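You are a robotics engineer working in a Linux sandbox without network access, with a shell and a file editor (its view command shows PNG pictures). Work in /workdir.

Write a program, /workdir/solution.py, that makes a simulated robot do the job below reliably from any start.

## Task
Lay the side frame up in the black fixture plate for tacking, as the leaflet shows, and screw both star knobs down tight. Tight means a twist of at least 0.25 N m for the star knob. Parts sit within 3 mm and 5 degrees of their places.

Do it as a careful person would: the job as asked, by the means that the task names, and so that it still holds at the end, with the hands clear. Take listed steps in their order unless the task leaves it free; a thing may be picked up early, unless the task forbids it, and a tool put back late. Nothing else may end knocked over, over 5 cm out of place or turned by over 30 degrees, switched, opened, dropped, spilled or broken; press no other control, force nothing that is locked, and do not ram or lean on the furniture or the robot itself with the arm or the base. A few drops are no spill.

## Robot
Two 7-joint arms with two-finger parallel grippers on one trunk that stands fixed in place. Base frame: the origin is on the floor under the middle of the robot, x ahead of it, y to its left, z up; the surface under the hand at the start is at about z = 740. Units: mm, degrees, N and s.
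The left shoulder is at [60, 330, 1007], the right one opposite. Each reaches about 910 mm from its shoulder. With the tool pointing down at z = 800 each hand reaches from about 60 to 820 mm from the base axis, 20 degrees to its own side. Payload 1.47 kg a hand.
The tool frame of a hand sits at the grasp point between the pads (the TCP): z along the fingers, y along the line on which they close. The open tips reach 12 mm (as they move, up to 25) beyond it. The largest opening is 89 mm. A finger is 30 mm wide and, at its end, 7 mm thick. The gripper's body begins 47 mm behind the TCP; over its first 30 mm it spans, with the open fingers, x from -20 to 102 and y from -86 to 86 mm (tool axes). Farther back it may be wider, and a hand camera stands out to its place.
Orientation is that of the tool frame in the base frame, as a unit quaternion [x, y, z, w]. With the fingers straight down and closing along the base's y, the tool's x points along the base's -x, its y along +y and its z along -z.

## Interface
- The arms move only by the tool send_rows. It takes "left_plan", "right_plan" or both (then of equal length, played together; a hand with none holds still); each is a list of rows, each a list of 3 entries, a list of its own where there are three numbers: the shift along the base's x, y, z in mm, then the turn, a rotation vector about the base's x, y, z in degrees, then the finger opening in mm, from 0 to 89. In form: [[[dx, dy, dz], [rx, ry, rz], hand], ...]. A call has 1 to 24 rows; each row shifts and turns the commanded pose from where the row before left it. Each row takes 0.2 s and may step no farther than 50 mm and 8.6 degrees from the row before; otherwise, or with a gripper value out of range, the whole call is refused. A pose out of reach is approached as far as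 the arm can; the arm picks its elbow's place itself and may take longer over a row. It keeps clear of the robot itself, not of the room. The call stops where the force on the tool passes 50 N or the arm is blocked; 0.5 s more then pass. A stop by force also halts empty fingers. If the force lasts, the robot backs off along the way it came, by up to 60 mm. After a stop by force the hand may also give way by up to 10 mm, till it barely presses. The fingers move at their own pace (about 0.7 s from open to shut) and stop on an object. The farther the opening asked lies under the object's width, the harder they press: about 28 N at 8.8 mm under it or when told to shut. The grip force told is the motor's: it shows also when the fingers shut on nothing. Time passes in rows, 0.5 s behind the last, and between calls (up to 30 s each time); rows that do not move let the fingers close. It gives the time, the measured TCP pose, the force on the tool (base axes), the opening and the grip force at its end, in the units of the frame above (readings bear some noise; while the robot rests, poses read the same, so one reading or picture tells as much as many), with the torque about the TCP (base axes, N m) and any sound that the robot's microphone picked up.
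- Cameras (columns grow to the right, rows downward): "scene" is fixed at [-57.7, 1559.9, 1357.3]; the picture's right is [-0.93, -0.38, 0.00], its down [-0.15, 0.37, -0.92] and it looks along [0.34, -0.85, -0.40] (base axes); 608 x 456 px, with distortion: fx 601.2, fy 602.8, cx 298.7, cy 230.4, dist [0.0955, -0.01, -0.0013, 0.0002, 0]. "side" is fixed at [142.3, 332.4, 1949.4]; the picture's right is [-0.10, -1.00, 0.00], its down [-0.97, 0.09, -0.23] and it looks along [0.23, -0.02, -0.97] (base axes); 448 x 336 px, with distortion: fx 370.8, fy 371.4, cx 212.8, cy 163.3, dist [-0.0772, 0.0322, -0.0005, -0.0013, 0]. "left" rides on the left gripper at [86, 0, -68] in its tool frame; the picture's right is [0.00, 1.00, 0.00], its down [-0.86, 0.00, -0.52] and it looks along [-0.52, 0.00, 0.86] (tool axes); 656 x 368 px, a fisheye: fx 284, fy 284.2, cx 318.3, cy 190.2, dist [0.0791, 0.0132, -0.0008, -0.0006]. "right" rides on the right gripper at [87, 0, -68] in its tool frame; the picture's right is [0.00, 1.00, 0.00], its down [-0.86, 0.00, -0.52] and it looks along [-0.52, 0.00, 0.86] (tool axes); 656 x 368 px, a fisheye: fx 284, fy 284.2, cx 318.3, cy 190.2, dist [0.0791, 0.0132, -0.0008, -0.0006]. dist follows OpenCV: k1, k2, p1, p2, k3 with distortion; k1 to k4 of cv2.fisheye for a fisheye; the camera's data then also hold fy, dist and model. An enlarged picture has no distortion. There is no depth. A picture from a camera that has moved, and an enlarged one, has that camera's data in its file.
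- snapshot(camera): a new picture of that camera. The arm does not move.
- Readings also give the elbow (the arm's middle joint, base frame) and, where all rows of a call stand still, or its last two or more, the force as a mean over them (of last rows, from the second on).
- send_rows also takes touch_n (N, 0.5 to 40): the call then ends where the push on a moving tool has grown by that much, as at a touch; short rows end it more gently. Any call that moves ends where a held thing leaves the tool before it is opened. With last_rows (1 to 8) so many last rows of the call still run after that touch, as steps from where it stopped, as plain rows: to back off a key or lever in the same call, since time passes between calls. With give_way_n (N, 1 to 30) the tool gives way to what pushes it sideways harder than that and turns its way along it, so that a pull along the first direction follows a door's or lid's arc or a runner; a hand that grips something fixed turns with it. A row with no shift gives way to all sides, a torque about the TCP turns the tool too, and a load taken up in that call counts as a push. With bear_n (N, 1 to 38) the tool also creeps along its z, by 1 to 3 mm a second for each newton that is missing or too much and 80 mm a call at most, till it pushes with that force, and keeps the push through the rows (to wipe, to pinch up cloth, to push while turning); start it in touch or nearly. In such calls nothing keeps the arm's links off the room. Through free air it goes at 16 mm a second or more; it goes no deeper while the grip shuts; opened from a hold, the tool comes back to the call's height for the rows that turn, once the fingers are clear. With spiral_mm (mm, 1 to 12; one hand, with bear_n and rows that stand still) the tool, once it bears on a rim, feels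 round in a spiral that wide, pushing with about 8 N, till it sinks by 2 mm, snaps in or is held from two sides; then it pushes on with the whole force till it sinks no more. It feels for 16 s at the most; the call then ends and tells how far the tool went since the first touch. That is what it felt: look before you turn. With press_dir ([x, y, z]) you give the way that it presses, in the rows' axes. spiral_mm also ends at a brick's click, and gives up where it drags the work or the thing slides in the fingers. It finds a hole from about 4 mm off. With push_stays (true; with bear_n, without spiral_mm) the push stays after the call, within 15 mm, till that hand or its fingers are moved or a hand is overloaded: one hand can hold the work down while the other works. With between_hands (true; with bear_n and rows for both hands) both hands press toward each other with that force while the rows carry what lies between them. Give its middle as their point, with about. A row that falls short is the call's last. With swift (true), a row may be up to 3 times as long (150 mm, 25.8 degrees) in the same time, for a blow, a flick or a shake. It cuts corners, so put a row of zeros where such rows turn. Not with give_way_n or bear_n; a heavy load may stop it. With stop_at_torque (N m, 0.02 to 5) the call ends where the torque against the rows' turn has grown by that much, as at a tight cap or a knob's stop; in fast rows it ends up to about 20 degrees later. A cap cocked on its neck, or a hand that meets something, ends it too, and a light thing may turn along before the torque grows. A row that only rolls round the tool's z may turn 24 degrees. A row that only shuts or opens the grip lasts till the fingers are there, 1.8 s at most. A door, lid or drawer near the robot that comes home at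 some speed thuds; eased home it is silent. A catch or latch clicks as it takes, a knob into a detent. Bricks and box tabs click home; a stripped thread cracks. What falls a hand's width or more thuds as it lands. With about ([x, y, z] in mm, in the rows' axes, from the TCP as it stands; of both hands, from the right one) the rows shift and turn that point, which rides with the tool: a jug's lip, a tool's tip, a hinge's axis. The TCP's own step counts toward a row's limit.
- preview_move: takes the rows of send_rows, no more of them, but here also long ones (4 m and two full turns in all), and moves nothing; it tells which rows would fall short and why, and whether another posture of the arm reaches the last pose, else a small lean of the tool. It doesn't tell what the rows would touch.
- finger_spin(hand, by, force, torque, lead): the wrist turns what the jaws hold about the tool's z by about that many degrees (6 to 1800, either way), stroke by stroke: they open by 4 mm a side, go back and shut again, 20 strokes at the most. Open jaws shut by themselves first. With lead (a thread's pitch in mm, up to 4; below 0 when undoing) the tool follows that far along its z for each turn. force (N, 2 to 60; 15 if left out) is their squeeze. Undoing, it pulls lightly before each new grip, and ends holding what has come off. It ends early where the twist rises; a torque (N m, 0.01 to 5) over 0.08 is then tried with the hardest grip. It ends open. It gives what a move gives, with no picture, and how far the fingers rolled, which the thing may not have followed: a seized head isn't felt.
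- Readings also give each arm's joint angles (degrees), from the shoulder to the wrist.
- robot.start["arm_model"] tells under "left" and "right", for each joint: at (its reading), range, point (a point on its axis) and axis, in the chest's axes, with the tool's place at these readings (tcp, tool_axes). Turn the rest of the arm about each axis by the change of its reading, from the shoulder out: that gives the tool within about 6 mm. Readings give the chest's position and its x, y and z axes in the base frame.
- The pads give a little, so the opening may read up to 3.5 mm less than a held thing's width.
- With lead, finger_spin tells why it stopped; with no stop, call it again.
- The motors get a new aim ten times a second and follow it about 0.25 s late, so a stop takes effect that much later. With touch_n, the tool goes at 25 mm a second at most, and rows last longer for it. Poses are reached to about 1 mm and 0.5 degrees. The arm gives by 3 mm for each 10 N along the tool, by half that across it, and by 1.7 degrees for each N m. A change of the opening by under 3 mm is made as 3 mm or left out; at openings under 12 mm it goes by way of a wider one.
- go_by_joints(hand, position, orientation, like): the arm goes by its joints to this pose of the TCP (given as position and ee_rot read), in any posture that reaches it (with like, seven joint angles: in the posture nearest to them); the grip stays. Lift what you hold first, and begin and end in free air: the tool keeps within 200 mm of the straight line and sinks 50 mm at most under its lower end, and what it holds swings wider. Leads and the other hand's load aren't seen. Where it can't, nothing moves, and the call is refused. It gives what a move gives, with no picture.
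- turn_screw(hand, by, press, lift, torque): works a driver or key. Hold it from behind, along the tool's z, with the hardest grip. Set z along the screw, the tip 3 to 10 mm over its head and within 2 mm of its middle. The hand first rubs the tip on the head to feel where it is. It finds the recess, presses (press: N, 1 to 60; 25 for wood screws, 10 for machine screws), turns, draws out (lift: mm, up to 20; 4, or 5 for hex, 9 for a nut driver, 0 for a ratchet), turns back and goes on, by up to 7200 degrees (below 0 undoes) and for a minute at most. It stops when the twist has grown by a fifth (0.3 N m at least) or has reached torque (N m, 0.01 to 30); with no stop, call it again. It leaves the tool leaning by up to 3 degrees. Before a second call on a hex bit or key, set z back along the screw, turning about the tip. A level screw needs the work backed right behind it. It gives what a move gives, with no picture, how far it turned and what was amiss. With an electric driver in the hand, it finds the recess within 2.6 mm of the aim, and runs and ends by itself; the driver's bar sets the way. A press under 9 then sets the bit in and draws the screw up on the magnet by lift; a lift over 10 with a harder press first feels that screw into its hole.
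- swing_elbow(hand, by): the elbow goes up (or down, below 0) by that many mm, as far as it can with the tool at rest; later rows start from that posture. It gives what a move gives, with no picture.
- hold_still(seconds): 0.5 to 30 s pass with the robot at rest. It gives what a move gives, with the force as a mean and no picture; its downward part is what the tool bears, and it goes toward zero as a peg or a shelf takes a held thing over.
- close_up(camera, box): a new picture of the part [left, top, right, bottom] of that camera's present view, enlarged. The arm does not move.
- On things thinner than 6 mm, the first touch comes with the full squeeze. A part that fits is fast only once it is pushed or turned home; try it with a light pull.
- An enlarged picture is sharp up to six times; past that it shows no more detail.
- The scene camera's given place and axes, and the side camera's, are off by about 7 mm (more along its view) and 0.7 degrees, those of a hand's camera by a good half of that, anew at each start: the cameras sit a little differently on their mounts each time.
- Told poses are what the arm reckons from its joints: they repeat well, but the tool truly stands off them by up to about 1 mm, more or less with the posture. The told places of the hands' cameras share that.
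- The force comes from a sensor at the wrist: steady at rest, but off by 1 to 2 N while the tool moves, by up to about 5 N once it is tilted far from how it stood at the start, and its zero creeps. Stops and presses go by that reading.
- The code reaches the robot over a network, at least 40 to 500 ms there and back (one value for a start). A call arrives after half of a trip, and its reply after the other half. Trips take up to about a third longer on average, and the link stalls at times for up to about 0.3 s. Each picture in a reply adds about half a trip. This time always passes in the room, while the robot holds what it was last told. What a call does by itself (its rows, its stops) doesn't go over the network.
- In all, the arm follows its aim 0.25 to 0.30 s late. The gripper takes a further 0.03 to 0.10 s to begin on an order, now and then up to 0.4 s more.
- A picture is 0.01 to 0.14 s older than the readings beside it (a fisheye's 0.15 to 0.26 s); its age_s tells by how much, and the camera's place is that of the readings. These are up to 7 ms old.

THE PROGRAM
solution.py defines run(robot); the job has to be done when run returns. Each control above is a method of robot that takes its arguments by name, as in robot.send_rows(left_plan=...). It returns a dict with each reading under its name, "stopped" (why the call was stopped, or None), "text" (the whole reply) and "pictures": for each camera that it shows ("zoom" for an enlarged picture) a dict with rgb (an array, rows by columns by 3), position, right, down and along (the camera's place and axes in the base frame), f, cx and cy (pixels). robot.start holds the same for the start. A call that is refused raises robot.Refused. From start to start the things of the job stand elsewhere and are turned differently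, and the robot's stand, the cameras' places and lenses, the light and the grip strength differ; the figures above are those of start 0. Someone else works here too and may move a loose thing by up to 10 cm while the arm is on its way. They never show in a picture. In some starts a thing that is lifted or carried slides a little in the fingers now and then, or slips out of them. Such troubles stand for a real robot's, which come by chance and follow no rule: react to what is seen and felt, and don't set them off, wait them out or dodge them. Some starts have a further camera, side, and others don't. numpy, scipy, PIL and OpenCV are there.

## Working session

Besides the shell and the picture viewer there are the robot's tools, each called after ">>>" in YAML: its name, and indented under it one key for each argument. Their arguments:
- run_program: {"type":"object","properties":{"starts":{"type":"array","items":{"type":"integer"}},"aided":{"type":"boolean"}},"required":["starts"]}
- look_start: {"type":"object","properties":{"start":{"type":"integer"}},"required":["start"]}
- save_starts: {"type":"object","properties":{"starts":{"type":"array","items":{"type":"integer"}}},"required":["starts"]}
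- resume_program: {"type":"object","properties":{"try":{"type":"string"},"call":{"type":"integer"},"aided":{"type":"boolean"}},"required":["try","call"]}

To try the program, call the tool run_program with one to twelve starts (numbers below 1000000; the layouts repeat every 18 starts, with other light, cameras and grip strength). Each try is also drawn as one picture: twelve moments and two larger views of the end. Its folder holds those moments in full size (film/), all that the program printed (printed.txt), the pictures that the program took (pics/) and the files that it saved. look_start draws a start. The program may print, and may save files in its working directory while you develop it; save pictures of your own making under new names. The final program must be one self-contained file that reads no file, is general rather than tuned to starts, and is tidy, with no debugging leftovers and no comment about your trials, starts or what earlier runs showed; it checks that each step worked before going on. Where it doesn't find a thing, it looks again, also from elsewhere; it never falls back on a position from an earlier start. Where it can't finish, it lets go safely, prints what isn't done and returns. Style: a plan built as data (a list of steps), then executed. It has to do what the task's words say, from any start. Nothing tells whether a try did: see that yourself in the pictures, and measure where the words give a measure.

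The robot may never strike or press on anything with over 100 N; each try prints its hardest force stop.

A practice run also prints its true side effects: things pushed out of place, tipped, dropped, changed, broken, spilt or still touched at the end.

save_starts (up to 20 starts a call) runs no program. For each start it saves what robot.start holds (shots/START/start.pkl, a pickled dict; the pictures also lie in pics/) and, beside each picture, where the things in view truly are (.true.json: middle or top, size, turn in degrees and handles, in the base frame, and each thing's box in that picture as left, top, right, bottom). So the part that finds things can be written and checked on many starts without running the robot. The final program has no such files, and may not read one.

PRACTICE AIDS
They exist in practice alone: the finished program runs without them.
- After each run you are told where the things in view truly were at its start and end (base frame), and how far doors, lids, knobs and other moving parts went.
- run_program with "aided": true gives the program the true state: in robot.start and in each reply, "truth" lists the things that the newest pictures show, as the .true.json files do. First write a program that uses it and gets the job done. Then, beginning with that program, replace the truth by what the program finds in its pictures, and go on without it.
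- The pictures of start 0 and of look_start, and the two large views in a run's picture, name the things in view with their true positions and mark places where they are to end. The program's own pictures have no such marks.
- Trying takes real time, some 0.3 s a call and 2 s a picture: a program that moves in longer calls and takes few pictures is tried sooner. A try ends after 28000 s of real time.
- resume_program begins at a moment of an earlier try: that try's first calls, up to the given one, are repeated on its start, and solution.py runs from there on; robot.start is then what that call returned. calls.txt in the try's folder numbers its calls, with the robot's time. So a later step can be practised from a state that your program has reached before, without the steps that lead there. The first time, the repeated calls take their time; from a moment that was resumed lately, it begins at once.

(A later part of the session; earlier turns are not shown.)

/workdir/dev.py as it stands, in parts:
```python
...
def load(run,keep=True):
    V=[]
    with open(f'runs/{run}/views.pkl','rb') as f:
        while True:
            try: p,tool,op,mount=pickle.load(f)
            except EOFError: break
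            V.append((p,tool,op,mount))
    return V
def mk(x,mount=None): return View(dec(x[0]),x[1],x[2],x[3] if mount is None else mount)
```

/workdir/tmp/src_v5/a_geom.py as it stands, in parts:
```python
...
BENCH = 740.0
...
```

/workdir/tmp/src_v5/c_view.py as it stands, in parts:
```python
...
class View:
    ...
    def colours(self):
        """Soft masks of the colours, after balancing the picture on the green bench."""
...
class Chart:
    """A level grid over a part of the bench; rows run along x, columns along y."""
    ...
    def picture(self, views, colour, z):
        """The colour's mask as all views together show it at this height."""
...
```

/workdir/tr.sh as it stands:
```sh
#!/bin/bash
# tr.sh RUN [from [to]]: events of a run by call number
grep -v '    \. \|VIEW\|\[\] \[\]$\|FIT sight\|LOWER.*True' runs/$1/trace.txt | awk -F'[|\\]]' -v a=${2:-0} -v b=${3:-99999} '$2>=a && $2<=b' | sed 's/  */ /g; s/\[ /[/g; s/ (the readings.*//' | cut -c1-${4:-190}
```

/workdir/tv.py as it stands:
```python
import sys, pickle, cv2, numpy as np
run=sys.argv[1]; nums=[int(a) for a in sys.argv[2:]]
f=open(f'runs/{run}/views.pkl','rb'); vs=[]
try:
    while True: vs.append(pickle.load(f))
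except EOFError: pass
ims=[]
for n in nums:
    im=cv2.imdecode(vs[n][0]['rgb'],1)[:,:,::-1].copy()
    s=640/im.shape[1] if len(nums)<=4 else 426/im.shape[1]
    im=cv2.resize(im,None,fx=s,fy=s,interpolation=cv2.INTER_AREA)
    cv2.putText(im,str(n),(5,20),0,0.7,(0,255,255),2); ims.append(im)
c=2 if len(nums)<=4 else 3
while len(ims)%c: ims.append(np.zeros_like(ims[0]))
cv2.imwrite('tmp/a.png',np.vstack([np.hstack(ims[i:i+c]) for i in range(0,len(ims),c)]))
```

>>> run_program:
  starts: [40,45,44,48,53,39]
  aided: true

```text
start 40: the program did not end by itself; ended at 98 s after 49 calls; force stops 0; side effects: none; picture: runs/025_start40/film.png
truly, at the start (base frame, mm): locating pin middle [641.0, -264.0, 782.0], turned -43.0 degrees; corner gusset middle [421.0, 524.0, 751.0], turned -101.0 degrees; locating pin middle [608.0, -214.0, 782.0], turned 115.0 degrees; corner gusset middle [739.0, 506.0, 751.0], turned 175.0 degrees; locating pin middle [551.0, 34.0, 782.0], turned 95.0 degrees; corner gusset middle [606.0, 513.0, 751.0], turned 61.0 degrees; locating pin middle [732.0, 71.0, 782.0], turned 175.0 degrees; corner gusset middle [410.0, 278.0, 751.0], turned -76.0 degrees; short cross tube middle [450.0, -14.0, 760.0], turned 1.0 degrees; short cross tube middle [488.0, -89.0, 760.0], turned 0.0 degrees; short cross tube middle [519.0, -194.0, 760.0], turned -111.0 degrees; drilled rail middle [569.0, 612.0, 760.0], turned -1.0 degrees; clamp bar middle [797.0, -103.0, 747.0], turned -50.0 degrees; thrust collar middle [744.0, 292.0, 746.0], turned -99.0 degrees; drilled rail middle [568.0, 731.0, 760.0], turned 6.0 degrees; clamp bar middle [633.0, -89.0, 747.0], turned -88.0 degrees
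truly, at the end (base frame, mm): locating pin middle [641.0, -264.0, 782.0], turned -43.0 degrees; corner gusset middle [421.0, 524.0, 751.0], turned -101.0 degrees; locating pin middle [608.0, -214.0, 782.0], turned 115.0 degrees; corner gusset middle [739.0, 506.0, 751.0], turned 175.0 degrees; locating pin middle [551.0, 34.0, 782.0], turned 95.0 degrees; corner gusset middle [606.0, 513.0, 751.0], turned 61.0 degrees; locating pin middle [732.0, 71.0, 782.0], turned 175.0 degrees; corner gusset middle [410.0, 278.0, 751.0], turned -76.0 degrees; short cross tube middle [450.0, -14.0, 760.0], turned 1.0 degrees; short cross tube middle [488.0, -89.0, 760.0], turned 0.0 degrees; short cross tube middle [519.0, -194.0, 760.0], turned -111.0 degrees; drilled rail middle [569.0, 612.0, 760.0], turned -1.0 degrees; clamp bar middle [797.0, -103.0, 747.0], turned -50.0 degrees; thrust collar middle [744.0, 292.0, 746.0], turned -99.0 degrees; drilled rail middle [568.0, 731.0, 760.0], turned 6.0 degrees; clamp bar middle [633.0, -89.0, 747.0], turned -88.0 degrees

start 45: the program ran to its end; ended at 2583 s after 1175 calls; force stops 0; side effects: none; picture: runs/025_start45/film.png
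truly, at the start (base frame, mm): locating pin middle [685.0, -74.0, 782.0], turned -112.0 degrees; corner gusset middle [324.0, 416.0, 751.0], turned 110.0 degrees; locating pin middle [655.0, -262.0, 782.0], turned 173.0 degrees; corner gusset middle [452.0, 417.0, 751.0], turned 25.0 degrees; locating pin middle [665.0, 48.0, 782.0], turned -159.0 degrees; corner gusset middle [595.0, 411.0, 751.0], turned 105.0 degrees; locating pin middle [660.0, -153.0, 782.0], turned -48.0 degrees; corner gusset middle [321.0, 198.0, 751.0], turned -33.0 degrees; short cross tube middle [358.0, -52.0, 760.0], turned 103.0 degrees; short cross tube middle [339.0, -179.0, 760.0], turned -23.0 degrees; short cross tube middle [346.0, -320.0, 760.0], turned -149.0 degrees; drilled rail middle [420.0, 534.0, 760.0], turned -5.0 degrees; clamp bar middle [444.0, -140.0, 747.0], turned -82.0 degrees; thrust collar middle [261.0, 312.0, 746.0], turned -172.0 degrees; drilled rail middle [607.0, 665.0, 760.0], turned 178.0 degrees; clamp bar middle [520.0, -208.0, 747.0], turned -84.0 degrees
truly, at the end (base frame, mm): locating pin middle [585.0, 10.0, 789.0], turned -105.0 degrees; corner gusset middle [446.0, 271.0, 824.0], turned 90.0 degrees; locating pin middle [425.0, 10.0, 789.0], turned -156.0 degrees; corner gusset middle [565.0, 270.0, 824.0], turned 0.0 degrees; locating pin middle [585.0, 290.0, 789.0], turned -144.0 degrees; corner gusset middle [445.0, 29.0, 824.0], turned 180.0 degrees; locating pin middle [425.0, 290.0, 789.0], turned 13.0 degrees; corner gusset middle [564.0, 29.0, 824.0], turned -90.0 degrees; short cross tube middle [504.0, 151.0, 793.0], turned -180.0 degrees; short cross tube middle [506.0, 290.0, 793.0], turned 0.0 degrees; short cross tube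 middle [505.0, 11.0, 793.0], turned 180.0 degrees; drilled rail middle [425.0, 150.0, 793.0], turned -90.0 degrees; clamp bar middle [505.0, 213.0, 820.0], turned 0.0 degrees; thrust collar middle [505.0, 88.0, 833.0], turned 179.0 degrees; drilled rail middle [585.0, 150.0, 793.0], turned 90.0 degrees; clamp bar middle [505.0, 87.0, 820.0], turned -1.0 degrees
pin (80, -140): the pin was dropped over its seat for a test
pin (-80, -140): the pin was dropped over its seat for a test
gusset (-80, 140): the gusset was dropped over its seat for a test
clamp bar (0, -62): the clamp bar was dropped over its seat for a test
collar (0, -62): the collar was dropped over its seat for a test
star knob (0, 62): the star knob has not caught its thread
star knob (0, 62): the star knob is not in its place
star knob (0, -62): the star knob was dropped over its seat for a test
star knob (0, -62): the star knob is not in its place
star knob (0, -62): no star knob can be taken
star knob (0, -62): the fingers did not shut on the star knob
star knob (0, -62): no star knob can be taken
star knob (0, -62): the star knob is no longer where it was
star knob (0, -62): the star knob did not go home
star knob (0, -62): the star knob is not in its place

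start 44: the program ran to its end; ended at 2845 s after 1043 calls; force stops 0; side effects: none; picture: runs/025_start44/film.png
truly, at the start (base frame, mm): locating pin middle [656.0, -193.0, 782.0], turned -115.0 degrees; corner gusset middle [381.0, 414.0, 751.0], turned -111.0 degrees; locating pin middle [569.0, -50.0, 782.0], turned -14.0 degrees; corner gusset middle [491.0, 460.0, 751.0], turned -93.0 degrees; locating pin middle [616.0, -18.0, 782.0], turned 52.0 degrees; corner gusset middle [602.0, 453.0, 751.0], turned -83.0 degrees; locating pin middle [691.0, 22.0, 782.0], turned -54.0 degrees; corner gusset middle [358.0, 194.0, 751.0], turned -48.0 degrees; short cross tube middle [391.0, -47.0, 760.0], turned 27.0 degrees; short cross tube middle [398.0, -163.0, 760.0], turned -15.0 degrees; short cross tube middle [424.0, -254.0, 760.0], turned 19.0 degrees; drilled rail middle [505.0, 560.0, 760.0], turned 0.0 degrees; clamp bar middle [522.0, -111.0, 747.0], turned -89.0 degrees; thrust collar middle [386.0, 284.0, 746.0], turned 95.0 degrees; drilled rail middle [472.0, 738.0, 760.0], turned -43.0 degrees; clamp bar middle [675.0, -264.0, 747.0], turned 11.0 degrees
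truly, at the end (base frame, mm): locating pin middle [475.0, 60.0, 789.0], turned -105.0 degrees; corner gusset middle [616.0, 80.0, 824.0], turned -91.0 degrees; locating pin middle [635.0, 60.0, 789.0], turned 15.0 degrees; corner gusset middle [496.0, 320.0, 824.0], turned 90.0 degrees; locating pin middle [636.0, 340.0, 789.0], turned 75.0 degrees; corner gusset middle [496.0, 79.0, 824.0], turned 180.0 degrees; locating pin middle [475.0, 340.0, 789.0], turned -14.0 degrees; corner gusset middle [616.0, 319.0, 824.0], turned 0.0 degrees; short cross tube middle [557.0, 59.0, 793.0], turned 0.0 degrees; short cross tube middle [557.0, 340.0, 793.0], turned 0.0 degrees; short cross tube middle [557.0, 200.0, 793.0], turned 0.0 degrees; drilled rail middle [636.0, 199.0, 793.0], turned -90.0 degrees; clamp bar middle [490.0, 547.0, 751.0], turned 27.0 degrees; thrust collar middle [386.0, 284.0, 746.0], turned 95.0 degrees; drilled rail middle [476.0, 200.0, 793.0], turned -90.0 degrees; clamp bar middle [555.0, 261.0, 820.0], turned 0.0 degrees
pin (-80, 140): the pin was dropped over its seat for a test
pin (-80, -140): the pin was dropped over its seat for a test
rail (80, 0): the rail did not go home
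rail (80, 0): the rail is not in its place
rail (80, 0): the rail is no longer where it was
rail (-80, 0): the rail was dropped over its seat for a test
cross tube (0, -140): the cross tube was dropped over its seat for a test
gusset (80, -140): the gusset was dropped over its seat for a test
gusset (-80, 140): the gusset was dropped over its seat for a test
clamp bar (0, 62): the clamp bar was dropped over its seat for a test
clamp bar (0, 62): the clamp bar is not in its place
clamp bar (0, 62): the fingers did not shut on the clamp bar
clamp bar (0, 62): the clamp bar is no longer where it was
clamp bar (0, -62): no clamp bar can be taken
clamp bar (0, -62): no clamp bar can be taken
clamp bar (0, -62): no clamp bar can be taken
clamp bar (0, -62): no clamp bar can be taken
clamp bar (0, -62): no clamp bar can be taken
clamp bar (0, -62): the clamp bar is no longer where it was
clamp bar (0, -62): no clamp bar can be taken
clamp bar (0, -62): no clamp bar can be taken
clamp bar (0, -62): no clamp bar can be taken
clamp bar (0, -62): no clamp bar can be taken
clamp bar (0, -62): no clamp bar can be taken
Stopped: too many tries at the clamp bar (0, -62). Not done: clamp bar (0, -62), collar (0, 62), collar (0, -62), star knob (0, 62), star knob (0, -62), gusset (80, 140), gusset (80, -140), gusset (-80, 140), gusset (-80, -140)

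start 48: the program ran to its end; ended at 1856 s after 840 calls; force stops 0; side effects: none; picture: runs/025_start48/film.png
truly, at the start (base frame, mm): locating pin middle [703.0, 257.0, 782.0], turned -69.0 degrees; corner gusset middle [360.0, 464.0, 751.0], turned 162.0 degrees; locating pin middle [704.0, 53.0, 782.0], turned -3.0 degrees; corner gusset middle [481.0, 454.0, 751.0], turned 120.0 degrees; locating pin middle [761.0, -242.0, 782.0], turned 15.0 degrees; corner gusset middle [607.0, 446.0, 751.0], turned -64.0 degrees; locating pin middle [826.0, -21.0, 782.0], turned -82.0 degrees; corner gusset middle [381.0, 194.0, 751.0], turned 142.0 degrees; short cross tube middle [412.0, -47.0, 760.0], turned -2.0 degrees; short cross tube middle [388.0, -124.0, 760.0], turned -15.0 degrees; short cross tube middle [402.0, -280.0, 760.0], turned 66.0 degrees; drilled rail middle [470.0, 555.0, 760.0], turned 0.0 degrees; clamp bar middle [515.0, -117.0, 747.0], turned -83.0 degrees; thrust collar middle [428.0, 64.0, 746.0], turned 13.0 degrees; drilled rail middle [517.0, 668.0, 760.0], turned 7.0 degrees; clamp bar middle [572.0, -346.0, 747.0], turned -32.0 degrees
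truly, at the end (base frame, mm): locating pin middle [635.0, 341.0, 789.0], turned -53.0 degrees; corner gusset middle [495.0, 80.0, 824.0], turned 180.0 degrees; locating pin middle [635.0, 61.0, 789.0], turned -14.0 degrees; corner gusset middle [495.0, 321.0, 824.0], turned 90.0 degrees; locating pin middle [475.0, 60.0, 789.0], turned 45.0 degrees; corner gusset middle [615.0, 320.0, 824.0], turned 0.0 degrees; locating pin middle [474.0, 340.0, 789.0], turned -135.0 degrees; corner gusset middle [615.0, 80.0, 824.0], turned -90.0 degrees; short cross tube middle [555.0, 201.0, 793.0], turned 0.0 degrees; short cross tube middle [555.0, 340.0, 793.0], turned 0.0 degrees; short cross tube middle [554.0, 61.0, 793.0], turned 180.0 degrees; drilled rail middle [636.0, 201.0, 793.0], turned -90.0 degrees; clamp bar middle [555.0, 263.0, 820.0], turned 0.0 degrees; thrust collar middle [555.0, 138.0, 833.0], turned 44.0 degrees; drilled rail middle [474.0, 200.0, 793.0], turned -90.0 degrees; clamp bar middle [556.0, 138.0, 820.0], turned 0.0 degrees
pin (80, -140): the pin was dropped over its seat for a test
pin (-80, 140): the pin was dropped over its seat for a test
pin (-80, 140): the pin is not in its place
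rail (-80, 0): the rail was dropped over its seat for a test
cross tube (0, -140): the cross tube was dropped over its seat for a test
gusset (-80, 140): the gusset was dropped over its seat for a test
gusset (-80, -140): the gusset was dropped over its seat for a test
collar (0, 62): the collar was dropped over its seat for a test
star knob (0, 62): the star knob has not caught its thread
star knob (0, 62): the star knob is not in its place
star knob (0, -62): the star knob was dropped over its seat for a test
star knob (0, -62): the star knob is not in its place
star knob (0, -62): the star knob is no longer where it was

start 53: the program ran to its end; ended at 21088 s after 6531 calls; force stops 0; side effects: none; picture: runs/025_start53/film.png
truly, at the start (base frame, mm): locating pin middle [305.0, -48.0, 782.0], turned 11.0 degrees; corner gusset middle [273.0, 361.0, 751.0], turned -100.0 degrees; locating pin middle [602.0, 35.0, 782.0], turned -22.0 degrees; corner gusset middle [416.0, 366.0, 751.0], turned -80.0 degrees; locating pin middle [551.0, -372.0, 782.0], turned 59.0 degrees; corner gusset middle [533.0, 360.0, 751.0], turned -161.0 degrees; locating pin middle [576.0, -321.0, 782.0], turned 75.0 degrees; corner gusset middle [300.0, 87.0, 751.0], turned 91.0 degrees; short cross tube middle [413.0, -396.0, 760.0], turned -35.0 degrees; short cross tube middle [601.0, -120.0, 760.0], turned 87.0 degrees; short cross tube middle [285.0, -383.0, 760.0], turned -127.0 degrees; drilled rail middle [373.0, 450.0, 760.0], turned 0.0 degrees; clamp bar middle [303.0, -227.0, 747.0], turned 156.0 degrees; thrust collar middle [282.0, 181.0, 746.0], turned 88.0 degrees; drilled rail middle [449.0, 551.0, 760.0], turned 13.0 degrees; clamp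 bar middle [452.0, -189.0, 747.0], turned -96.0 degrees
truly, at the end (base frame, mm): locating pin middle [305.0, -48.0, 782.0], turned 11.0 degrees; corner gusset middle [273.0, 361.0, 751.0], turned -100.0 degrees; locating pin middle [603.0, 166.0, 749.0], turned 37.0 degrees; corner gusset middle [416.0, 366.0, 751.0], turned -80.0 degrees; locating pin middle [551.0, -372.0, 782.0], turned 59.0 degrees; corner gusset middle [533.0, 360.0, 751.0], turned -161.0 degrees; locating pin middle [576.0, -321.0, 782.0], turned 75.0 degrees; corner gusset middle [300.0, 87.0, 751.0], turned 91.0 degrees; short cross tube middle [413.0, -396.0, 760.0], turned -35.0 degrees; short cross tube middle [601.0, -120.0, 760.0], turned 87.0 degrees; short cross tube middle [285.0, -383.0, 760.0], turned -127.0 degrees; drilled rail middle [373.0, 450.0, 760.0], turned 0.0 degrees; clamp bar middle [303.0, -227.0, 747.0], turned 156.0 degrees; thrust collar middle [282.0, 181.0, 746.0], turned 88.0 degrees; drilled rail middle [449.0, 551.0, 760.0], turned 13.0 degrees; clamp bar middle [452.0, -189.0, 747.0], turned -96.0 degrees
pin (80, 140): the fingers did not shut on the cross tube
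pin (80, 140): the fingers did not shut on the clamp bar
pin (80, 140): the fingers did not shut on the clamp bar
pin (80, 140): the fingers did not shut on the clamp bar
pin (80, 140): the fingers did not shut on the clamp bar
pin (80, 140): the fingers did not shut on the clamp bar
pin (80, 140): the fingers did not shut on the clamp bar
pin (80, 140): the fingers did not shut on the clamp bar
pin (80, 140): the fingers did not shut on the clamp bar
pin (80, 140): the fingers did not shut on the collar
Stopped: too many tries at the pin (80, 140). Not done: pin (80, 140), pin (80, -140), pin (-80, 140), pin (-80, -140), rail (80, 0), rail (-80, 0), cross tube (0, 140), cross tube (0, 0), cross tube (0, -140), gusset (80, 140), gusset (80, -140), gusset (-80, 140), gusset (-80, -140), clamp bar (0, 62), clamp bar (0, -62), collar (0, 62), collar (0, -62), star knob (0, 62), star knob (0, -62)

start 39: the program ran to its end; ended at 1143 s after 496 calls; force stops 0; side effects: none; picture: runs/025_start39/film.png
truly, at the start (base frame, mm): locating pin middle [510.0, -71.0, 782.0], turned 91.0 degrees; corner gusset middle [387.0, 535.0, 751.0], turned -93.0 degrees; locating pin middle [767.0, -119.0, 782.0], turned -139.0 degrees; corner gusset middle [491.0, 490.0, 751.0], turned -86.0 degrees; locating pin middle [703.0, 37.0, 782.0], turned -73.0 degrees; corner gusset middle [619.0, 504.0, 751.0], turned 155.0 degrees; locating pin middle [625.0, -222.0, 782.0], turned 130.0 degrees; corner gusset middle [359.0, 243.0, 751.0], turned -135.0 degrees; short cross tube middle [368.0, -16.0, 760.0], turned 0.0 degrees; short cross tube middle [415.0, -80.0, 760.0], turned 0.0 degrees; short cross tube middle [467.0, -141.0, 760.0], turned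 2.0 degrees; drilled rail middle [505.0, 610.0, 760.0], turned 0.0 degrees; clamp bar middle [528.0, 33.0, 747.0], turned 178.0 degrees; thrust collar middle [342.0, 344.0, 746.0], turned -85.0 degrees; drilled rail middle [539.0, 732.0, 760.0], turned 10.0 degrees; clamp bar middle [572.0, -80.0, 747.0], turned -90.0 degrees
truly, at the end (base frame, mm): locating pin middle [635.0, 390.0, 789.0], turned -165.0 degrees; corner gusset middle [387.0, 535.0, 751.0], turned -93.0 degrees; locating pin middle [485.0, 113.0, 807.0], turned -97.0 degrees; corner gusset middle [491.0, 490.0, 751.0], turned -86.0 degrees; locating pin middle [635.0, 110.0, 789.0], turned -75.0 degrees; corner gusset middle [619.0, 504.0, 751.0], turned 155.0 degrees; locating pin middle [474.0, 392.0, 790.0], turned -135.0 degrees; corner gusset middle [359.0, 243.0, 751.0], turned -135.0 degrees; short cross tube middle [556.0, 390.0, 793.0], turned 0.0 degrees; short cross tube middle [426.0, -76.0, 760.0], turned 0.0 degrees; short cross tube middle [542.0, 223.0, 820.0], turned 56.0 degrees; drilled rail middle [478.0, 253.0, 802.0], turned -88.0 degrees; clamp bar middle [528.0, 33.0, 747.0], turned 178.0 degrees; thrust collar middle [342.0, 344.0, 746.0], turned -85.0 degrees; drilled rail middle [636.0, 250.0, 793.0], turned -90.0 degrees; clamp bar middle [572.0, -80.0, 747.0], turned -90.0 degrees
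pin (80, 140): the pin was dropped over its seat for a test
pin (-80, 140): the pin was dropped over its seat for a test
cross tube (0, 0): the cross tube was dropped over its seat for a test
cross tube (0, 0): the cross tube is not in its place
cross tube (0, 0): the cross tube did not go home
cross tube (0, 0): the cross tube slipped out of the fingers
cross tube (0, 0): the cross tube is not in its place
Stopped: too many tries at the cross tube (0, 0). Not done: cross tube (0, 0), cross tube (0, -140), gusset (80, 140), gusset (80, -140), gusset (-80, 140), gusset (-80, -140), clamp bar (0, 62), clamp bar (0, -62), collar (0, 62), collar (0, -62), star knob (0, 62), star knob (0, -62)
```

```bash
cd /workdir; free -m; tail -5 runs/025_start40/trace.txt | cut -c1-220; cat runs/025_start40/printed.txt | tail; tail -3 runs/025_start40/calls.txt; ls -la runs/025_start40; echo; ./tr.sh 025_start53 0 130 230
```

```text
               total        used        free      shared  buff/cache   available
Mem:            3984         315        3706          13         173        3669
Swap:              0           0           0
[98|51] VIEW 15
[98|51] FIND pin rack [(681.0, -77.0, -90.0)] [0.76]
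[98|51] FIND rail [(568.0, 730.0, 6.0), (568.0, 612.0, -1.0)] [0.71, 0.67, 0.26, 0.26, 0.25, 0.25]
[98|51] FIND cross tube [(449.0, -13.0, 1.0), (520.0, -192.0, 69.0), (490.0, -87.0, 0.0)] [0.83, 0.71, 0.64, 0.4, 0.31, 0.3]
[98|51] FIND gusset [(437.0, 501.0, 124.0), (435.0, 265.0, 149.0), (598.0, 541.0, -74.0), (718.0, 487.0, 39.0)] [0.86, 0.84, 0.79, 0.7, 0.17, 0.11]
47 97.0 s go_by_joints
48 98.0 s send_rows
49 98.2 s close_up
total 9868
drwxr-xr-x  4 agent agent    4096 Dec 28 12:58 .
drwxr-xr-x 84 agent agent    4096 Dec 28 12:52 ..
-rw-r--r--  1 agent agent     970 Jan  1  1970 calls.txt
-rw-r--r--  1 agent agent       0 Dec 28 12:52 fallen.pkl
drwxr-xr-x  2 agent agent    4096 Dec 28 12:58 film
-rw-r--r--  1 agent agent 1407251 Jan  1  1970 film.png
-rw-r--r--  1 agent agent       0 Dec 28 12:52 fits.pkl
drwxr-xr-x  2 agent agent    4096 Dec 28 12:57 pics
-rw-r--r--  1 agent agent       0 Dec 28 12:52 printed.txt
-rw-r--r--  1 agent agent   99364 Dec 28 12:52 solution.py
-rw-r--r--  1 agent agent    5351 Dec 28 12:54 trace.txt
-rw-r--r--  1 agent agent 8563270 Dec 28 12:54 views.pkl

[113|54] FIND rail [(373.0, 451.0, -0.0), (449.0, 552.0, 12.0)] [0.79, 0.76, 0.28, 0.27, 0.17, 0.14]
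[113|54] FIND cross tube [] [0.38, 0.32, 0.3, 0.25, 0.22, 0.2]
[113|54] FIND gusset [(522.0, 336.0, 63.0), (289.0, 337.0, 125.0), (440.0, 351.0, 145.0)] [0.79, 0.73, 0.67, 0.06]
[113|54] FIND collar [(281.0, 179.0, -0.0)] [1.0, 0.13]
[113|54] FIND star knob [(306.0, 245.0, -28.0)] [0.86, 0.11, 0.09, 0.08]
[113|54] FIND pin [(604.0, 36.0, -0.0)] [0.85, 0.49, 0.13, 0.1, 0.07, 0.07]
[131|60] FIND cross tube [] [0.11, 0.07, 0.06, 0.04, 0.03, 0.03]
[131|60] FIND gusset [] [0.06, 0.06, 0.05, 0.03, 0.03, 0.03]
[131|60] FIND collar [] [0.22]
[131|60] FIND pin [] [0.26, 0.2, 0.12, 0.11, 0.09, 0.07]
[131|60] SPOT cross tube [16, 17, 18] [600.04 140.34 785. ]
[171|75] FIND cross tube [] [0.26, 0.23, 0.21, 0.16, 0.1, 0.07]
[171|75] FIND gusset [] [0.36, 0.19, 0.18, 0.13, 0.12, 0.03]
[171|75] FIND pin [] [0.36, 0.21, 0.19, 0.11, 0.1, 0.1]
[171|75] ANY cross tube [19, 20, 21, 22] spot [600.04 140.34 785. ] sure 0.32 mid [656.7 27.58 765.87] z [-0.37 -0.03 0.93] truth locating pin [602.0, 35.0, 782.0] 0
[171|75] ANY cross tube [19, 20, 21, 22] spot [600.04 140.34 785. ] sure 0.36 mid [660.93 -3.84 767.41] z [-0.37 -0.1 0.92] truth locating pin [602.0, 35.0, 782.0] 0
[171|75] SURVEY [array([455.9, 100.2, 740. , 0.1, 0. ]), array([454.1, 98.3, 740. , -0.1, 0. ])] [array([0.25, -2.85, -2.1 , -0.55, -0.21, 0.24]), array([0.19, 0.46, -0.64, 0.14, -0.29, -0.2 ])] {'cross tube': 2, 'gusset': 1, 'cla
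[171|75] STEP pin (80, 140)
[171|75] MOVE cross tube left ASIDE 36.9 pick [653.6 -5.9 785.9 96.7 22.5] 51 put [425. 625. 780. 180. 0.] 51
[222|86] TROUBLE the fingers did not shut on the cross tube
[242|96] SPOT cross tube [23, 24, 25] [493.9 -53.9 790. ]
[264|104] FIND cross tube [] [0.18, 0.17, 0.15, 0.11]
[264|104] FIND gusset [] [0.36, 0.33, 0.27, 0.23, 0.19, 0.13]
[264|104] FIND collar [] [0.66]
[264|104] FIND star knob [] [0.2]
[264|104] FIND pin [] [0.33, 0.3, 0.27, 0.26, 0.22, 0.19]
[264|104] ANY cross tube [26, 27, 28, 29] spot [493.9 -53.9 790. ] sure 0.18 mid [421.65 -77.95 788. ] z [0.06 0.16 0.99] truth locating pin [305.0, -48.0, 782.0] 0
[264|104] ANY cross tube [26, 27, 28, 29] spot [493.9 -53.9 790. ] sure 0.19 mid [436.06 -85.56 795.98] z [0.21 -0.64 0.74] truth clamp bar [452.0, -189.0, 747.0] 0
[264|104] SPOT gusset [23, 24, 25] [493.9 -53.9 790. ]
[309|117] FIND cross tube [] [0.3, 0.19, 0.13, 0.13]
[309|117] FIND gusset [] [0.3, 0.3, 0.29, 0.26, 0.16, 0.12]
[309|117] FIND collar [] [0.33]
[309|117] FIND star knob [] [0.22, 0.16]
[309|117] FIND pin [] [0.34, 0.21, 0.18, 0.17, 0.17, 0.14]
[309|117] ANY gusset [30, 31, 32, 33] spot [493.9 -53.9 790. ] sure 0.25 mid [481.64 -43.23 788.46] z [0.5 -0.06 0.86] truth locating pin [602.0, 35.0, 782.0] 0
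[309|117] ANY gusset [30, 31, 32, 33] spot [493.9 -53.9 790. ] sure 0.26 mid [482.51 -41.64 788.8 ] z [0.52 -0. 0.85] truth locating pin [602.0, 35.0, 782.0] 0
[309|117] SPOT clamp bar [23, 24, 25] None
[309|117] SPOT collar [23, 24, 25] None
[309|117] SPOT star knob [23, 24, 25] None
[309|117] SPOT pin [23, 24, 25] [493.9 -53.9 790. ]
[361|130] FIND cross tube [] [0.39, 0.11, 0.06]
[361|130] FIND gusset [] [0.18, 0.06]
[361|130] FIND collar [] [0.38]
[361|130] FIND star knob [] [0.23]
[361|130] FIND pin [] [0.38, 0.24, 0.21, 0.19, 0.17, 0.15]
[361|130] ANY pin [34, 35, 36, 37] spot [493.9 -53.9 790. ] sure 0.21 mid [461.89 -52.55 812.24] z [-0.46 0.21 0.86] truth clamp bar [452.0, -189.0, 747.0] 0
[361|130] ANY pin [34, 35, 36, 37] spot [493.9 -53.9 790. ] sure 0.22 mid [454.19 -58.12 811.42] z [0.52 -0.1 0.85] truth clamp bar [452.0, -189.0, 747.0] 0
[361|130] SPOT cross tube [23, 24, 25] None
[361|130] SPOT gusset [23, 24, 25] None
[361|130] SPOT clamp bar [23, 24, 25] None
[361|130] SPOT collar [23, 24, 25] None
[361|130] SPOT star knob [23, 24, 25] None
[361|130] SPOT pin [23, 24, 25] None
```

```bash
cd /workdir && cat dev.py; cat src/c_view.py | sed -n 1,150p; python - <<'EOF'
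import pickle
b=pickle.load(open('runs/025_start53/bench.pkl','rb')); print(b['outline'].round()); print([(n,p[:2,3].round()) for n,p in b['fixed']])
EOF
python tv.py 025_start53 0 7 8 13 14 15; dmesg 2>/dev/null | tail -5
```

```text
import pickle,glob,sys,time
for f in sorted(glob.glob('/workdir/src/[a-y]_*.py')): exec(compile(open(f).read(),f,'exec'))
from mont import mont
from tr import truth
np.set_printoptions(precision=2,suppress=True,linewidth=160)
def dec(p):
    p=dict(p)
    if p['rgb'].ndim<3: p['rgb']=cv2.imdecode(p['rgb'],1)
    return p
def draw(v,items,scale=1,crop=None):
    im=cv2.resize(v.rgb.astype(np.uint8)[:,:,::-1],None,fx=scale,fy=scale,interpolation=cv2.INTER_CUBIC)
    for sh,pose in items:
        e=moved(pose,sh.edges if hasattr(sh,'edges') else sh); px,_,shown=v.trace(e); q,_,found=v.match(e,3)
        ok=found&(np.linalg.norm(q-px,axis=1)<1.2)
        for u,s,o in zip(px,shown,ok):
            if s: cv2.circle(im,tuple(int(round(x)) for x in ((u+.5)*scale-.5)*8),7,(255,0,255) if o else (0,255,255),-1,cv2.LINE_AA,3)
    if crop:
        c=v.project(apply(items[0][1],[0,0,getattr(items[0][0],'level',0)]))*scale
        im=cv2.getRectSubPix(im,(crop,crop),tuple(map(float,c)))
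    return im
def xyy(p): return np.array([p[0,3],p[1,3],p[2,3],heading(p)])
def load(run,keep=True):
    V=[]
    with open(f'runs/{run}/views.pkl','rb') as f:
        while True:
            try: p,tool,op,mount=pickle.load(f)
            except EOFError: break
            V.append((p,tool,op,mount))
    return V
def mk(x,mount=None): return View(dec(x[0]),x[1],x[2],x[3] if mount is None else mount)

# ---------------------------------------------------------------- pictures

EYE = frame(86, 0, -68)
GREEN = np.array([80.0, 125.0, 100.0])


def fingertip(opening):
    """How far the tips reach beyond the TCP."""
    return np.interp(opening, [0, 20, 40, 60, 75, 89], [24.5, 25.2, 24, 21, 17, 12])


def gripper(opening):
    """The hand as boxes in the tool frame: fingers, links and body, then four that its camera cannot see."""
    tip, half = fingertip(opening), opening / 2
    steps = [(30, 7, 0, 9), (30, 13, 9, 40), (30, 18, 40, 48)]
    steps += [(30 if k < 2 else 16, 18 + (34 - opening / 9) * (k + 1) / 4, 48 + (4 + opening / 21) * k, 90)
              for k in range(4)]
    boxes = [prism(oblong(wide, thick, 0, side * (half + thick / 2)), tip - back, tip - front)
             for side in (1, -1) for wide, thick, front, back in steps]
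    return boxes + [prism(oblong(60, 104, 5), -120, -47),
                    prism(oblong(30, 50, 83), -100, -64), prism(oblong(76, 50, 73), -110, -76),
                    prism(oblong(30, 70, -42), -120, -80), prism(oblong(100, 100), -290, -120)]


def ramp(value, low, high):
    return np.clip((value - low) / (high - low), 0, 1)


def sample(image, pixels):
    pixels = pixels.astype(np.float32)
    return cv2.remap(image, pixels[..., 0], pixels[..., 1], cv2.INTER_LINEAR)


class View:
    """An enlarged picture of a hand camera, with the place that it was taken from."""

    def __init__(self, picture, tool, opening, mount):
        self.rgb = picture["rgb"].astype(np.float32)
        self.focal, self.centre = picture["f"], np.array([picture["cx"], picture["cy"]])
        self.told = frame(*picture["position"])
        axes = np.transpose([picture["right"], picture["down"], picture["along"]])
        self.told[:3, :3] = Rotation.from_matrix(axes).as_matrix()
        self.tool, self.opening = tool, opening
        self.tone = cv2.GaussianBlur(16 * np.sqrt(self.rgb + 4), (0, 0), 0.8)
        self.remount(mount)

    def remount(self, mount):
        """Applies the error of the camera's seat on the hand, and masks the hand out."""
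        self.pose = self.mounted(mount)
        clear = np.pad(np.ones(np.subtract(self.rgb.shape[:2], 8), np.float32), 4)
        for box in gripper(self.opening)[:-4]:
            self.paint(clear, apply(self.tool, np.c_[box[:, :2], np.maximum(box[:, 2], -70)]), 0)
        self.clear = clear

    def mounted(self, mount):
        eye = self.tool @ EYE
        return eye @ nudge(mount) @ inverse(eye) @ self.told

    def project(self, points, pose=None):
        pose = self.pose if pose is None else pose
        local = (points - pose[:3, 3]) @ pose[:3, :3]
        return local[..., :2] / np.maximum(local[..., 2:], 5) * self.focal + self.centre

    def paint(self, image, points, value):
        cv2.fillConvexPoly(image, cv2.convexHull(self.project(points).astype(np.int32)), value)

    def scale(self, pose):
        """Pixels to the millimetre at this pose."""
        return self.focal / np.linalg.norm(pose[:3, 3] - self.pose[:3, 3])

    def trace(self, edges):
        """The edges' pixels, their normals in the picture, and which of them are in sight."""
        pixels = self.project(edges[:, 0])
        along = unit(self.project(edges[:, 0] + 0.1 * edges[:, 1]) - pixels)
        shown = in_sight(edges, self.pose[:3, 3]) & (sample(self.clear, pixels[None])[0] > 0.9)
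        return pixels, along[:, ::-1] * [1, -1], shown

    def match(self, edges, reach):
        """The pixels to which the edges snap within reach, their normals, and which were found."""
        pixels, normals, shown = self.trace(edges)
        steps = np.arange(-reach - 1, reach + 1.1, 0.5)
        lines = pixels[:, None] + steps[:, None] * normals[:, None]
        profile = sum(sample(self.tone, lines + k * normals[:, None, ::-1] * [1, -1]) for k in (-1.5, 0, 1.5))
        slope, steps = np.linalg.norm(profile[:, 2:] - profile[:, :-2], axis=2) / 3, steps[1:-1]
        best = np.argmax((slope * np.exp(-0.5 * (steps / reach) ** 2))[:, 1:-1], axis=1) + 1
        before, peak, after = (slope[np.arange(len(best)), best + k] for k in (-1, 0, 1))
        found = shown & (peak >= before) & (peak >= after) & (peak > 5)
        offset = steps[best] + 0.25 * found * (before - after) / np.minimum(before - 2 * peak + after, -1e-6)
        return pixels + offset[:, None] * normals, normals, found

    def contrast(self, edges, poses):
        """How well the edges lie on the picture's own, for each of many poses."""
        pixels = self.project(apply_each(poses, edges[:, 0]))
        _, normals, shown = self.trace(moved(poses[len(poses) // 2], edges))
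        slope = np.linalg.norm(sample(self.tone, pixels + 1.5 * normals)
                               - sample(self.tone, pixels - 1.5 * normals), axis=2)
        return np.sum(slope / (slope + 30) * (sample(self.clear, pixels) > 0.9) * shown, axis=1)

    @cached_property
    def colours(self):
        """Soft masks of the colours, after balancing the picture on the green bench."""
        rgb = cv2.GaussianBlur(self.rgb, (0, 0), 0.8) + 6
        r, g, b = np.moveaxis(rgb, 2, 0)
        glare = ramp(np.minimum(r, g), 235, 255)
        bench = (g > 1.22 * r) & (g > 1.04 * b) & (b > 0.8 * r) & (g > 45)
        if bench.mean() > 0.02:
            tint = GREEN / np.median(rgb[bench], axis=0)
            rgb = rgb * (tint + (tint[1] - tint) * ramp(rgb.min(axis=2, keepdims=True), 215, 250))
        r, g, b = np.moveaxis(np.log(rgb), 2, 0)
        r, b = r - g, b - g
        grey = ramp(r, -0.30, -0.18) * ramp(r, 0.28, 0.18) * ramp(b, -0.40, -0.28) * ramp(b, 0.32, 0.2)
        return {"metal": grey * ramp(np.exp(g), 85, 125),
                "red": ramp(r, 0.2, 0.36) * ramp(np.exp(g + r), 40, 60) * ramp(b, -0.5, -0.3),
                "yellow": ramp(b - 0.3 * glare, -0.35, -0.6) * ramp(r, -0.3, -0.15) * ramp(np.exp(g), 50, 80),
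                "dark": ramp(np.exp(g), 85, 60) * ramp(r, -0.28, -0.16) * ramp(r, 0.3, 0.2),
                "blue": ramp(b, 0.25, 0.45),
                "green": ramp(r, -0.22, -0.32) * ramp(b, 0.1, -0.02),
                "lit": ramp(np.exp(g), 45, 75),
                "glare": glare}


def fit(views, edges, pose, spread, about=None):
    """Moves a pose till its edges lie on the pictures' edges.

    spread tells how far it may shift along and turn about the axes of the frame
    about (its own, if none is given).
    """
    about = pose if about is None else about
    spread, back = np.array(spread, float), inverse(about) @ pose
    free = np.flatnonzero(spread)
    arm = np.linalg.norm(moved(back, edges)[:, 0], axis=1).mean()
    counts = np.minimum(spread * np.repeat([1, np.radians(arm)], 3) * views[0].scale(pose) // 2.5, 9).astype(int)
    grid = np.array(list(product(*(np.arange(-n, n + 1) * s / max(n, 1) for n, s in zip(counts, spread)))))
    score = sum(view.contrast(edges, about @ nudge(grid) @ back) for view in views)
    six = grid[np.argmax(score * (1 - 0.03 * np.sum((grid[:, free] / spread[free]) ** 2, axis=1)))]

    def posed(values):
        six[free] = values
        return about @ nudge(six) @ back

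    def misses(values, matches):
        points = apply(posed(values), edges[:, 0])
        return np.concatenate([values / spread[free]] + [
            np.sum((view.project(points) - pixels) * normals, axis=1)[found]
            for view, (pixels, normals, found) in zip(views, matches)])

    values = six[free]
    for reach in (4, 2.5, 2):
        matches = [view.match(moved(posed(values), edges), reach) for view in views]
[[980. 608.]
 [976. 620.]
 [920. 768.]
 [912. 788.]
 [900. 800.]
 [860. 804.]
 [760. 804.]
 [268. 800.]
 [204. 796.]
 [192. 784.]
 [192. 176.]
 [204. 164.]
 [604.  36.]
 [668.  20.]
 [968. 244.]
 [980. 256.]]
[("arm's column", array([ 60., 330.])), ("arm's column", array([  60., -330.])), ('fixture plate', array([456., 100.])), ('leaflet', array([670., 102.]))]
```

View /workdir/tmp/a.png

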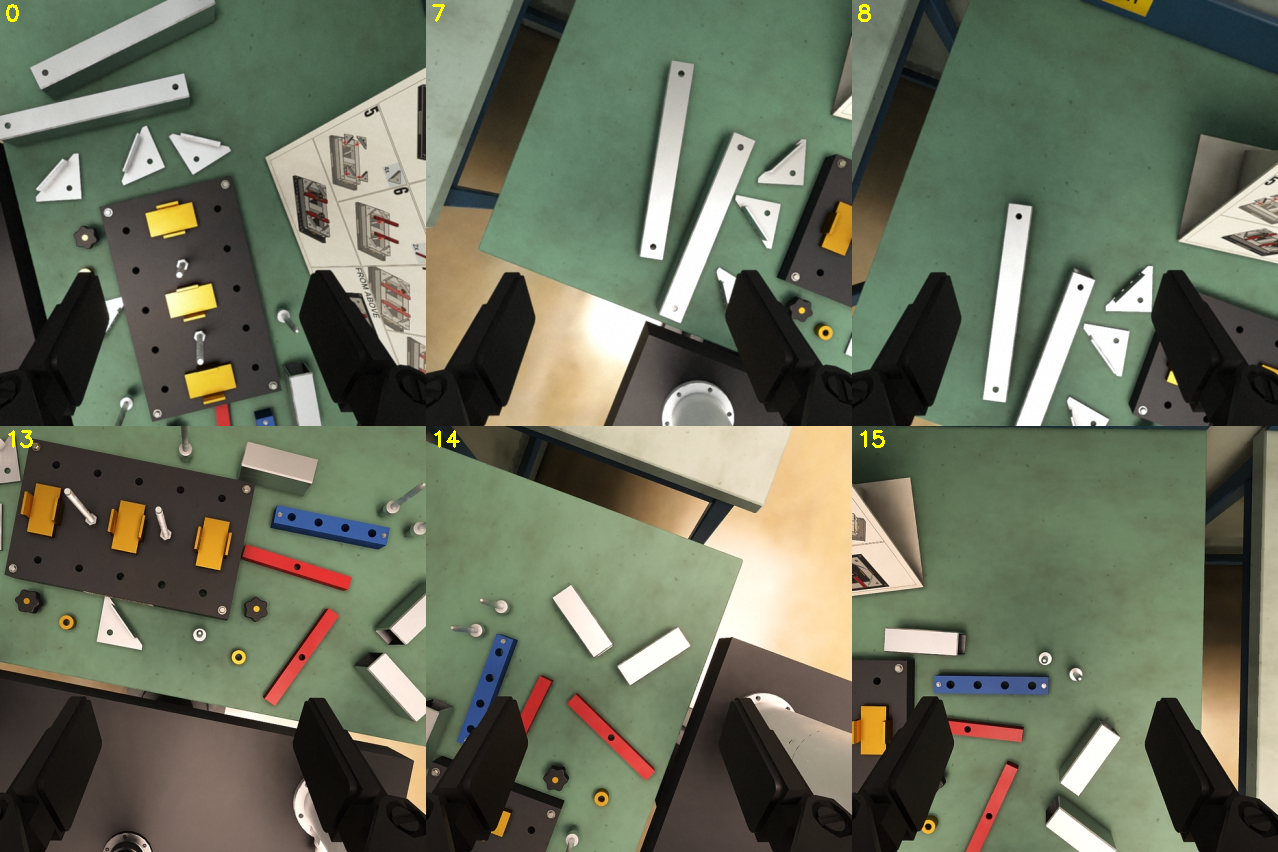

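```bash
cd /workdir && sed -n 150,275p src/c_view.py; cat > t32.py <<'EOF'
exec(open('/workdir/dev.py').read())
ims=[]
for run in sys.argv[1:]:
    b=pickle.load(open(f'runs/{run}/bench.pkl','rb'))
    V=load(run)[:16]; vs=[mk(x,b['mounts'][0 if k<9 else 1]) for k,x in enumerate(V)]
    chart = Chart([100, -800], [1100, 1100], 4)
    g=chart.picture(vs,"green",BENCH); ims.append(np.hstack([g,ndimage.binary_opening(g>0.6,iterations=3)]))
    for v in vs[6:9]+vs[13:16]:
        rgb = cv2.GaussianBlur(v.rgb, (0, 0), 0.8) + 6; r,g,b_=np.moveaxis(rgb,2,0)
        bench = (g > 1.22 * r) & (g > 1.04 * b_) & (b_ > 0.8 * r) & (g > 45)
        loose = (g > 1.08 * r) & (g > 1.04 * b_) & (g > 45)
        print(round(bench.mean(),2), np.median(rgb[bench],axis=0), round(loose.mean(),2), np.median(rgb[loose],axis=0), round(float(v.colours['green'].mean()),2))
cv2.imwrite('tmp/a.png',255*np.vstack(ims))
EOF
python t32.py 025_start53
```

```text
        matches = [view.match(moved(posed(values), edges), reach) for view in views]
        values = least_squares(misses, values, args=(matches,), loss="cauchy", f_scale=reach / 4, max_nfev=12).x
    return posed(values)


def support(views, edges, pose):
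    """The share of the edges in sight that the pictures bear out, and the share that is in sight."""
    edges = moved(pose, edges)
    shown = np.array([view.trace(edges)[2] for view in views])
    borne = []
    for view in views:
        pixels, _, found = view.match(edges, 3)
        misses = np.linalg.norm(pixels - view.project(edges[:, 0]), axis=1)
        borne.append(found & (misses < max(1.2, 0.65 * view.scale(pose))))
    return np.sum(borne) / max(shown.sum(), 1), shown.any(axis=0).mean()


class Chart:
    """A level grid over a part of the bench; rows run along x, columns along y."""

    def __init__(self, low, high, step=1.5):
        self.low, self.step = np.array(low, float), step
        self.size = tuple(np.ceil((high - self.low) / step).astype(int))

    def cells(self, points):
        return (np.asarray(points)[..., :2] - self.low) / self.step

    def paint(self, image, points, value):
        outline = cv2.convexHull(np.round(16 * self.cells(points)[:, ::-1]).astype(np.int32))
        return cv2.fillConvexPoly(image, outline, float(value), cv2.LINE_8, 4)

    def picture(self, views, colour, z):
        """The colour's mask as all views together show it at this height."""
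        points = np.dstack([*(np.indices(self.size) * self.step + self.low[:, None, None]), np.full(self.size, z)])
        total, weight = np.zeros((2, *self.size), np.float32)
        for view in views:
            pixels, eye = view.project(points), view.pose[:3, 3]
            steep = (eye[2] - z) / np.linalg.norm(points - eye, axis=2)
            share = sample(view.clear, pixels) * steep ** 8
            if colour != "metal":
                share *= 1 - 0.95 * sample(view.colours["glare"], pixels)
            total += share * sample(view.colours[colour], pixels)
            weight += share
        return total / np.maximum(weight, 1e-6)


def stencil(shape, yaw, step):
    """Weights that give the mean over the shape's faces less the mean over a band round them."""
    half = np.ceil((np.linalg.norm(np.vstack(shape.faces), axis=1).max() + 8) / step) * step
    chart = Chart([-half] * 2, np.full(2, half + step / 2), step / 3)
    inside = np.zeros(np.add(chart.size, 1), np.float32)
    for face in shape.faces:
        outline = face @ frame(yaw=yaw)[:2, :2].T + step / 3
        inside = np.abs(inside - chart.paint(np.zeros_like(inside), outline, 1))
    outside = cv2.distanceTransform((inside == 0).astype(np.uint8), cv2.DIST_L2, 3) * step / 3
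    band = ((outside > 1) & (outside < 6)).astype(np.float32)
    count = int(round(2 * half / step)) + 1
    weights = cv2.resize(inside / inside.sum() - band / band.sum(), (count, count), interpolation=cv2.INTER_AREA)
    return 2 * weights / np.abs(weights).sum()


def candidates(views, shape, chart, taken=()):
    """Poses on the bench at which the views show the shape's colour in its outline, best first."""
    mask = chart.picture(views, shape.colour, BENCH + shape.level)
    for outline in taken:
        chart.paint(mask, outline, 0)
    turns = wrap(np.arange(0, shape.period, np.degrees(7 / shape.radius)), shape.period) if shape.period > 60 else [0]
    best, best_turn = np.full((2, *chart.size), -1, np.float32)
    for turn in turns:
        score = cv2.filter2D(mask, -1, stencil(shape, turn, chart.step), borderType=cv2.BORDER_CONSTANT)
        best_turn[score > best] = turn
        best = np.maximum(best, score)
    peaks = np.argwhere((best == ndimage.maximum_filter(best, 13)) & (best > 0.3))
    return sorted(((float(best[i, j]), frame(*(chart.low + chart.step * np.array([i, j])), BENCH, best_turn[i, j]))
                   for i, j in peaks), key=lambda peak: -peak[0])


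def calibrate(views, plate):
    """The plate's pose, and the error of the camera's seat that makes all views of it agree."""
    def posed(values):
        return plate @ frame(values[0], values[1], 0, values[2])

    def misses(values, matches):
        points = apply(posed(values), PLATE.edges[:, 0])
        return np.concatenate([values[3:] / [6, 6, 6, 0.6, 0.6, 0.6]] + [
            np.sum((view.project(points, view.mounted(values[3:])) - pixels) * normals, axis=1)[found]
            for view, (pixels, normals, found) in zip(views, matches)])

    values = np.zeros(9)
    for spread, reach in ((16, 8), (12, 6), (6, 4), (3, 3), (1, 2)):
        poses = [fit([view], PLATE.edges, posed(values), [spread, spread, 0, 0, 0, spread / 8]) for view in views]
        poses = [fit([view], PLATE.edges, pose, [2, 2, spread, 0, 0, 0]) for view, pose in zip(views, poses)]
        matches = [view.match(moved(pose, PLATE.edges), reach) for view, pose in zip(views, poses)]
        values = least_squares(misses, values, args=(matches,), loss="cauchy", f_scale=reach / 2.5).x
        for view in views:
            view.remount(values[3:])
    return posed(values), values[3:]


def likeness(view, shape, pose):
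    """How much one view shows of the shape's colour inside its outline and not round it."""
    weights = stencil(shape, heading(pose), 1.5)
    half = 0.75 * (len(weights) - 1)
    chart = Chart(pose[:2, 3] - half, pose[:2, 3] + half + 0.75)
    return np.sum(weights * chart.picture([view], shape.colour, pose[2, 3] + shape.level))


def leeway(shape, shift):
    """The spread for a fit of a thing that lies flat and is known to within shift."""
    turn = 0 if not shape.period else 30 if shape.period == 60 else np.degrees(1.3 * shift / shape.radius)
    return [shift, shift, 0, 0, 0, turn]


def examine(views, shape, pose):
    """The pose as the best of the nearest views shows it, and how sure that is (0 to 1)."""
    def worth(view):
        ray = view.pose[:3, 3] - pose[:3, 3]
        return view.trace(moved(pose, shape.edges))[2].mean() * ray[2] / np.linalg.norm(ray)

    results = []
    for view in sorted(views, key=worth)[-3:]:
        fitted = fit([view], shape.edges, pose, leeway(shape, 5))
        borne, shown = support([view], shape.edges, fitted)
        results.append((borne * min(1, shown / 0.55) * min(1, likeness(view, shape, fitted) / 0.7), fitted))
    return max(results, key=lambda result: result[0])

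0.24 [105.89 135.18 109.04] 0.3 [109.16 138.78 111.65] 0.32
0.42 [103.98 135.15 109.21] 0.49 [104.64 135.51 109.6 ] 0.49
0.54 [ 87.8  114.61  92.54] 0.62 [ 88.96 115.44  93.38] 0.62
0.0 [60.76 75.21 57.85] 0.38 [119.64 139.86 107.21] 0.0
0.0 [58.97 72.29 56.9 ] 0.38 [125.62 146.45 112.47] 0.0
0.02 [59.95 73.91 57.43] 0.6 [109.18 127.45  97.93] 0.0[ WARN:0@2.812] global loadsave.cpp:1063 imwrite_ Unsupported depth image for selected encoder is fallbacked to CV_8U.
```

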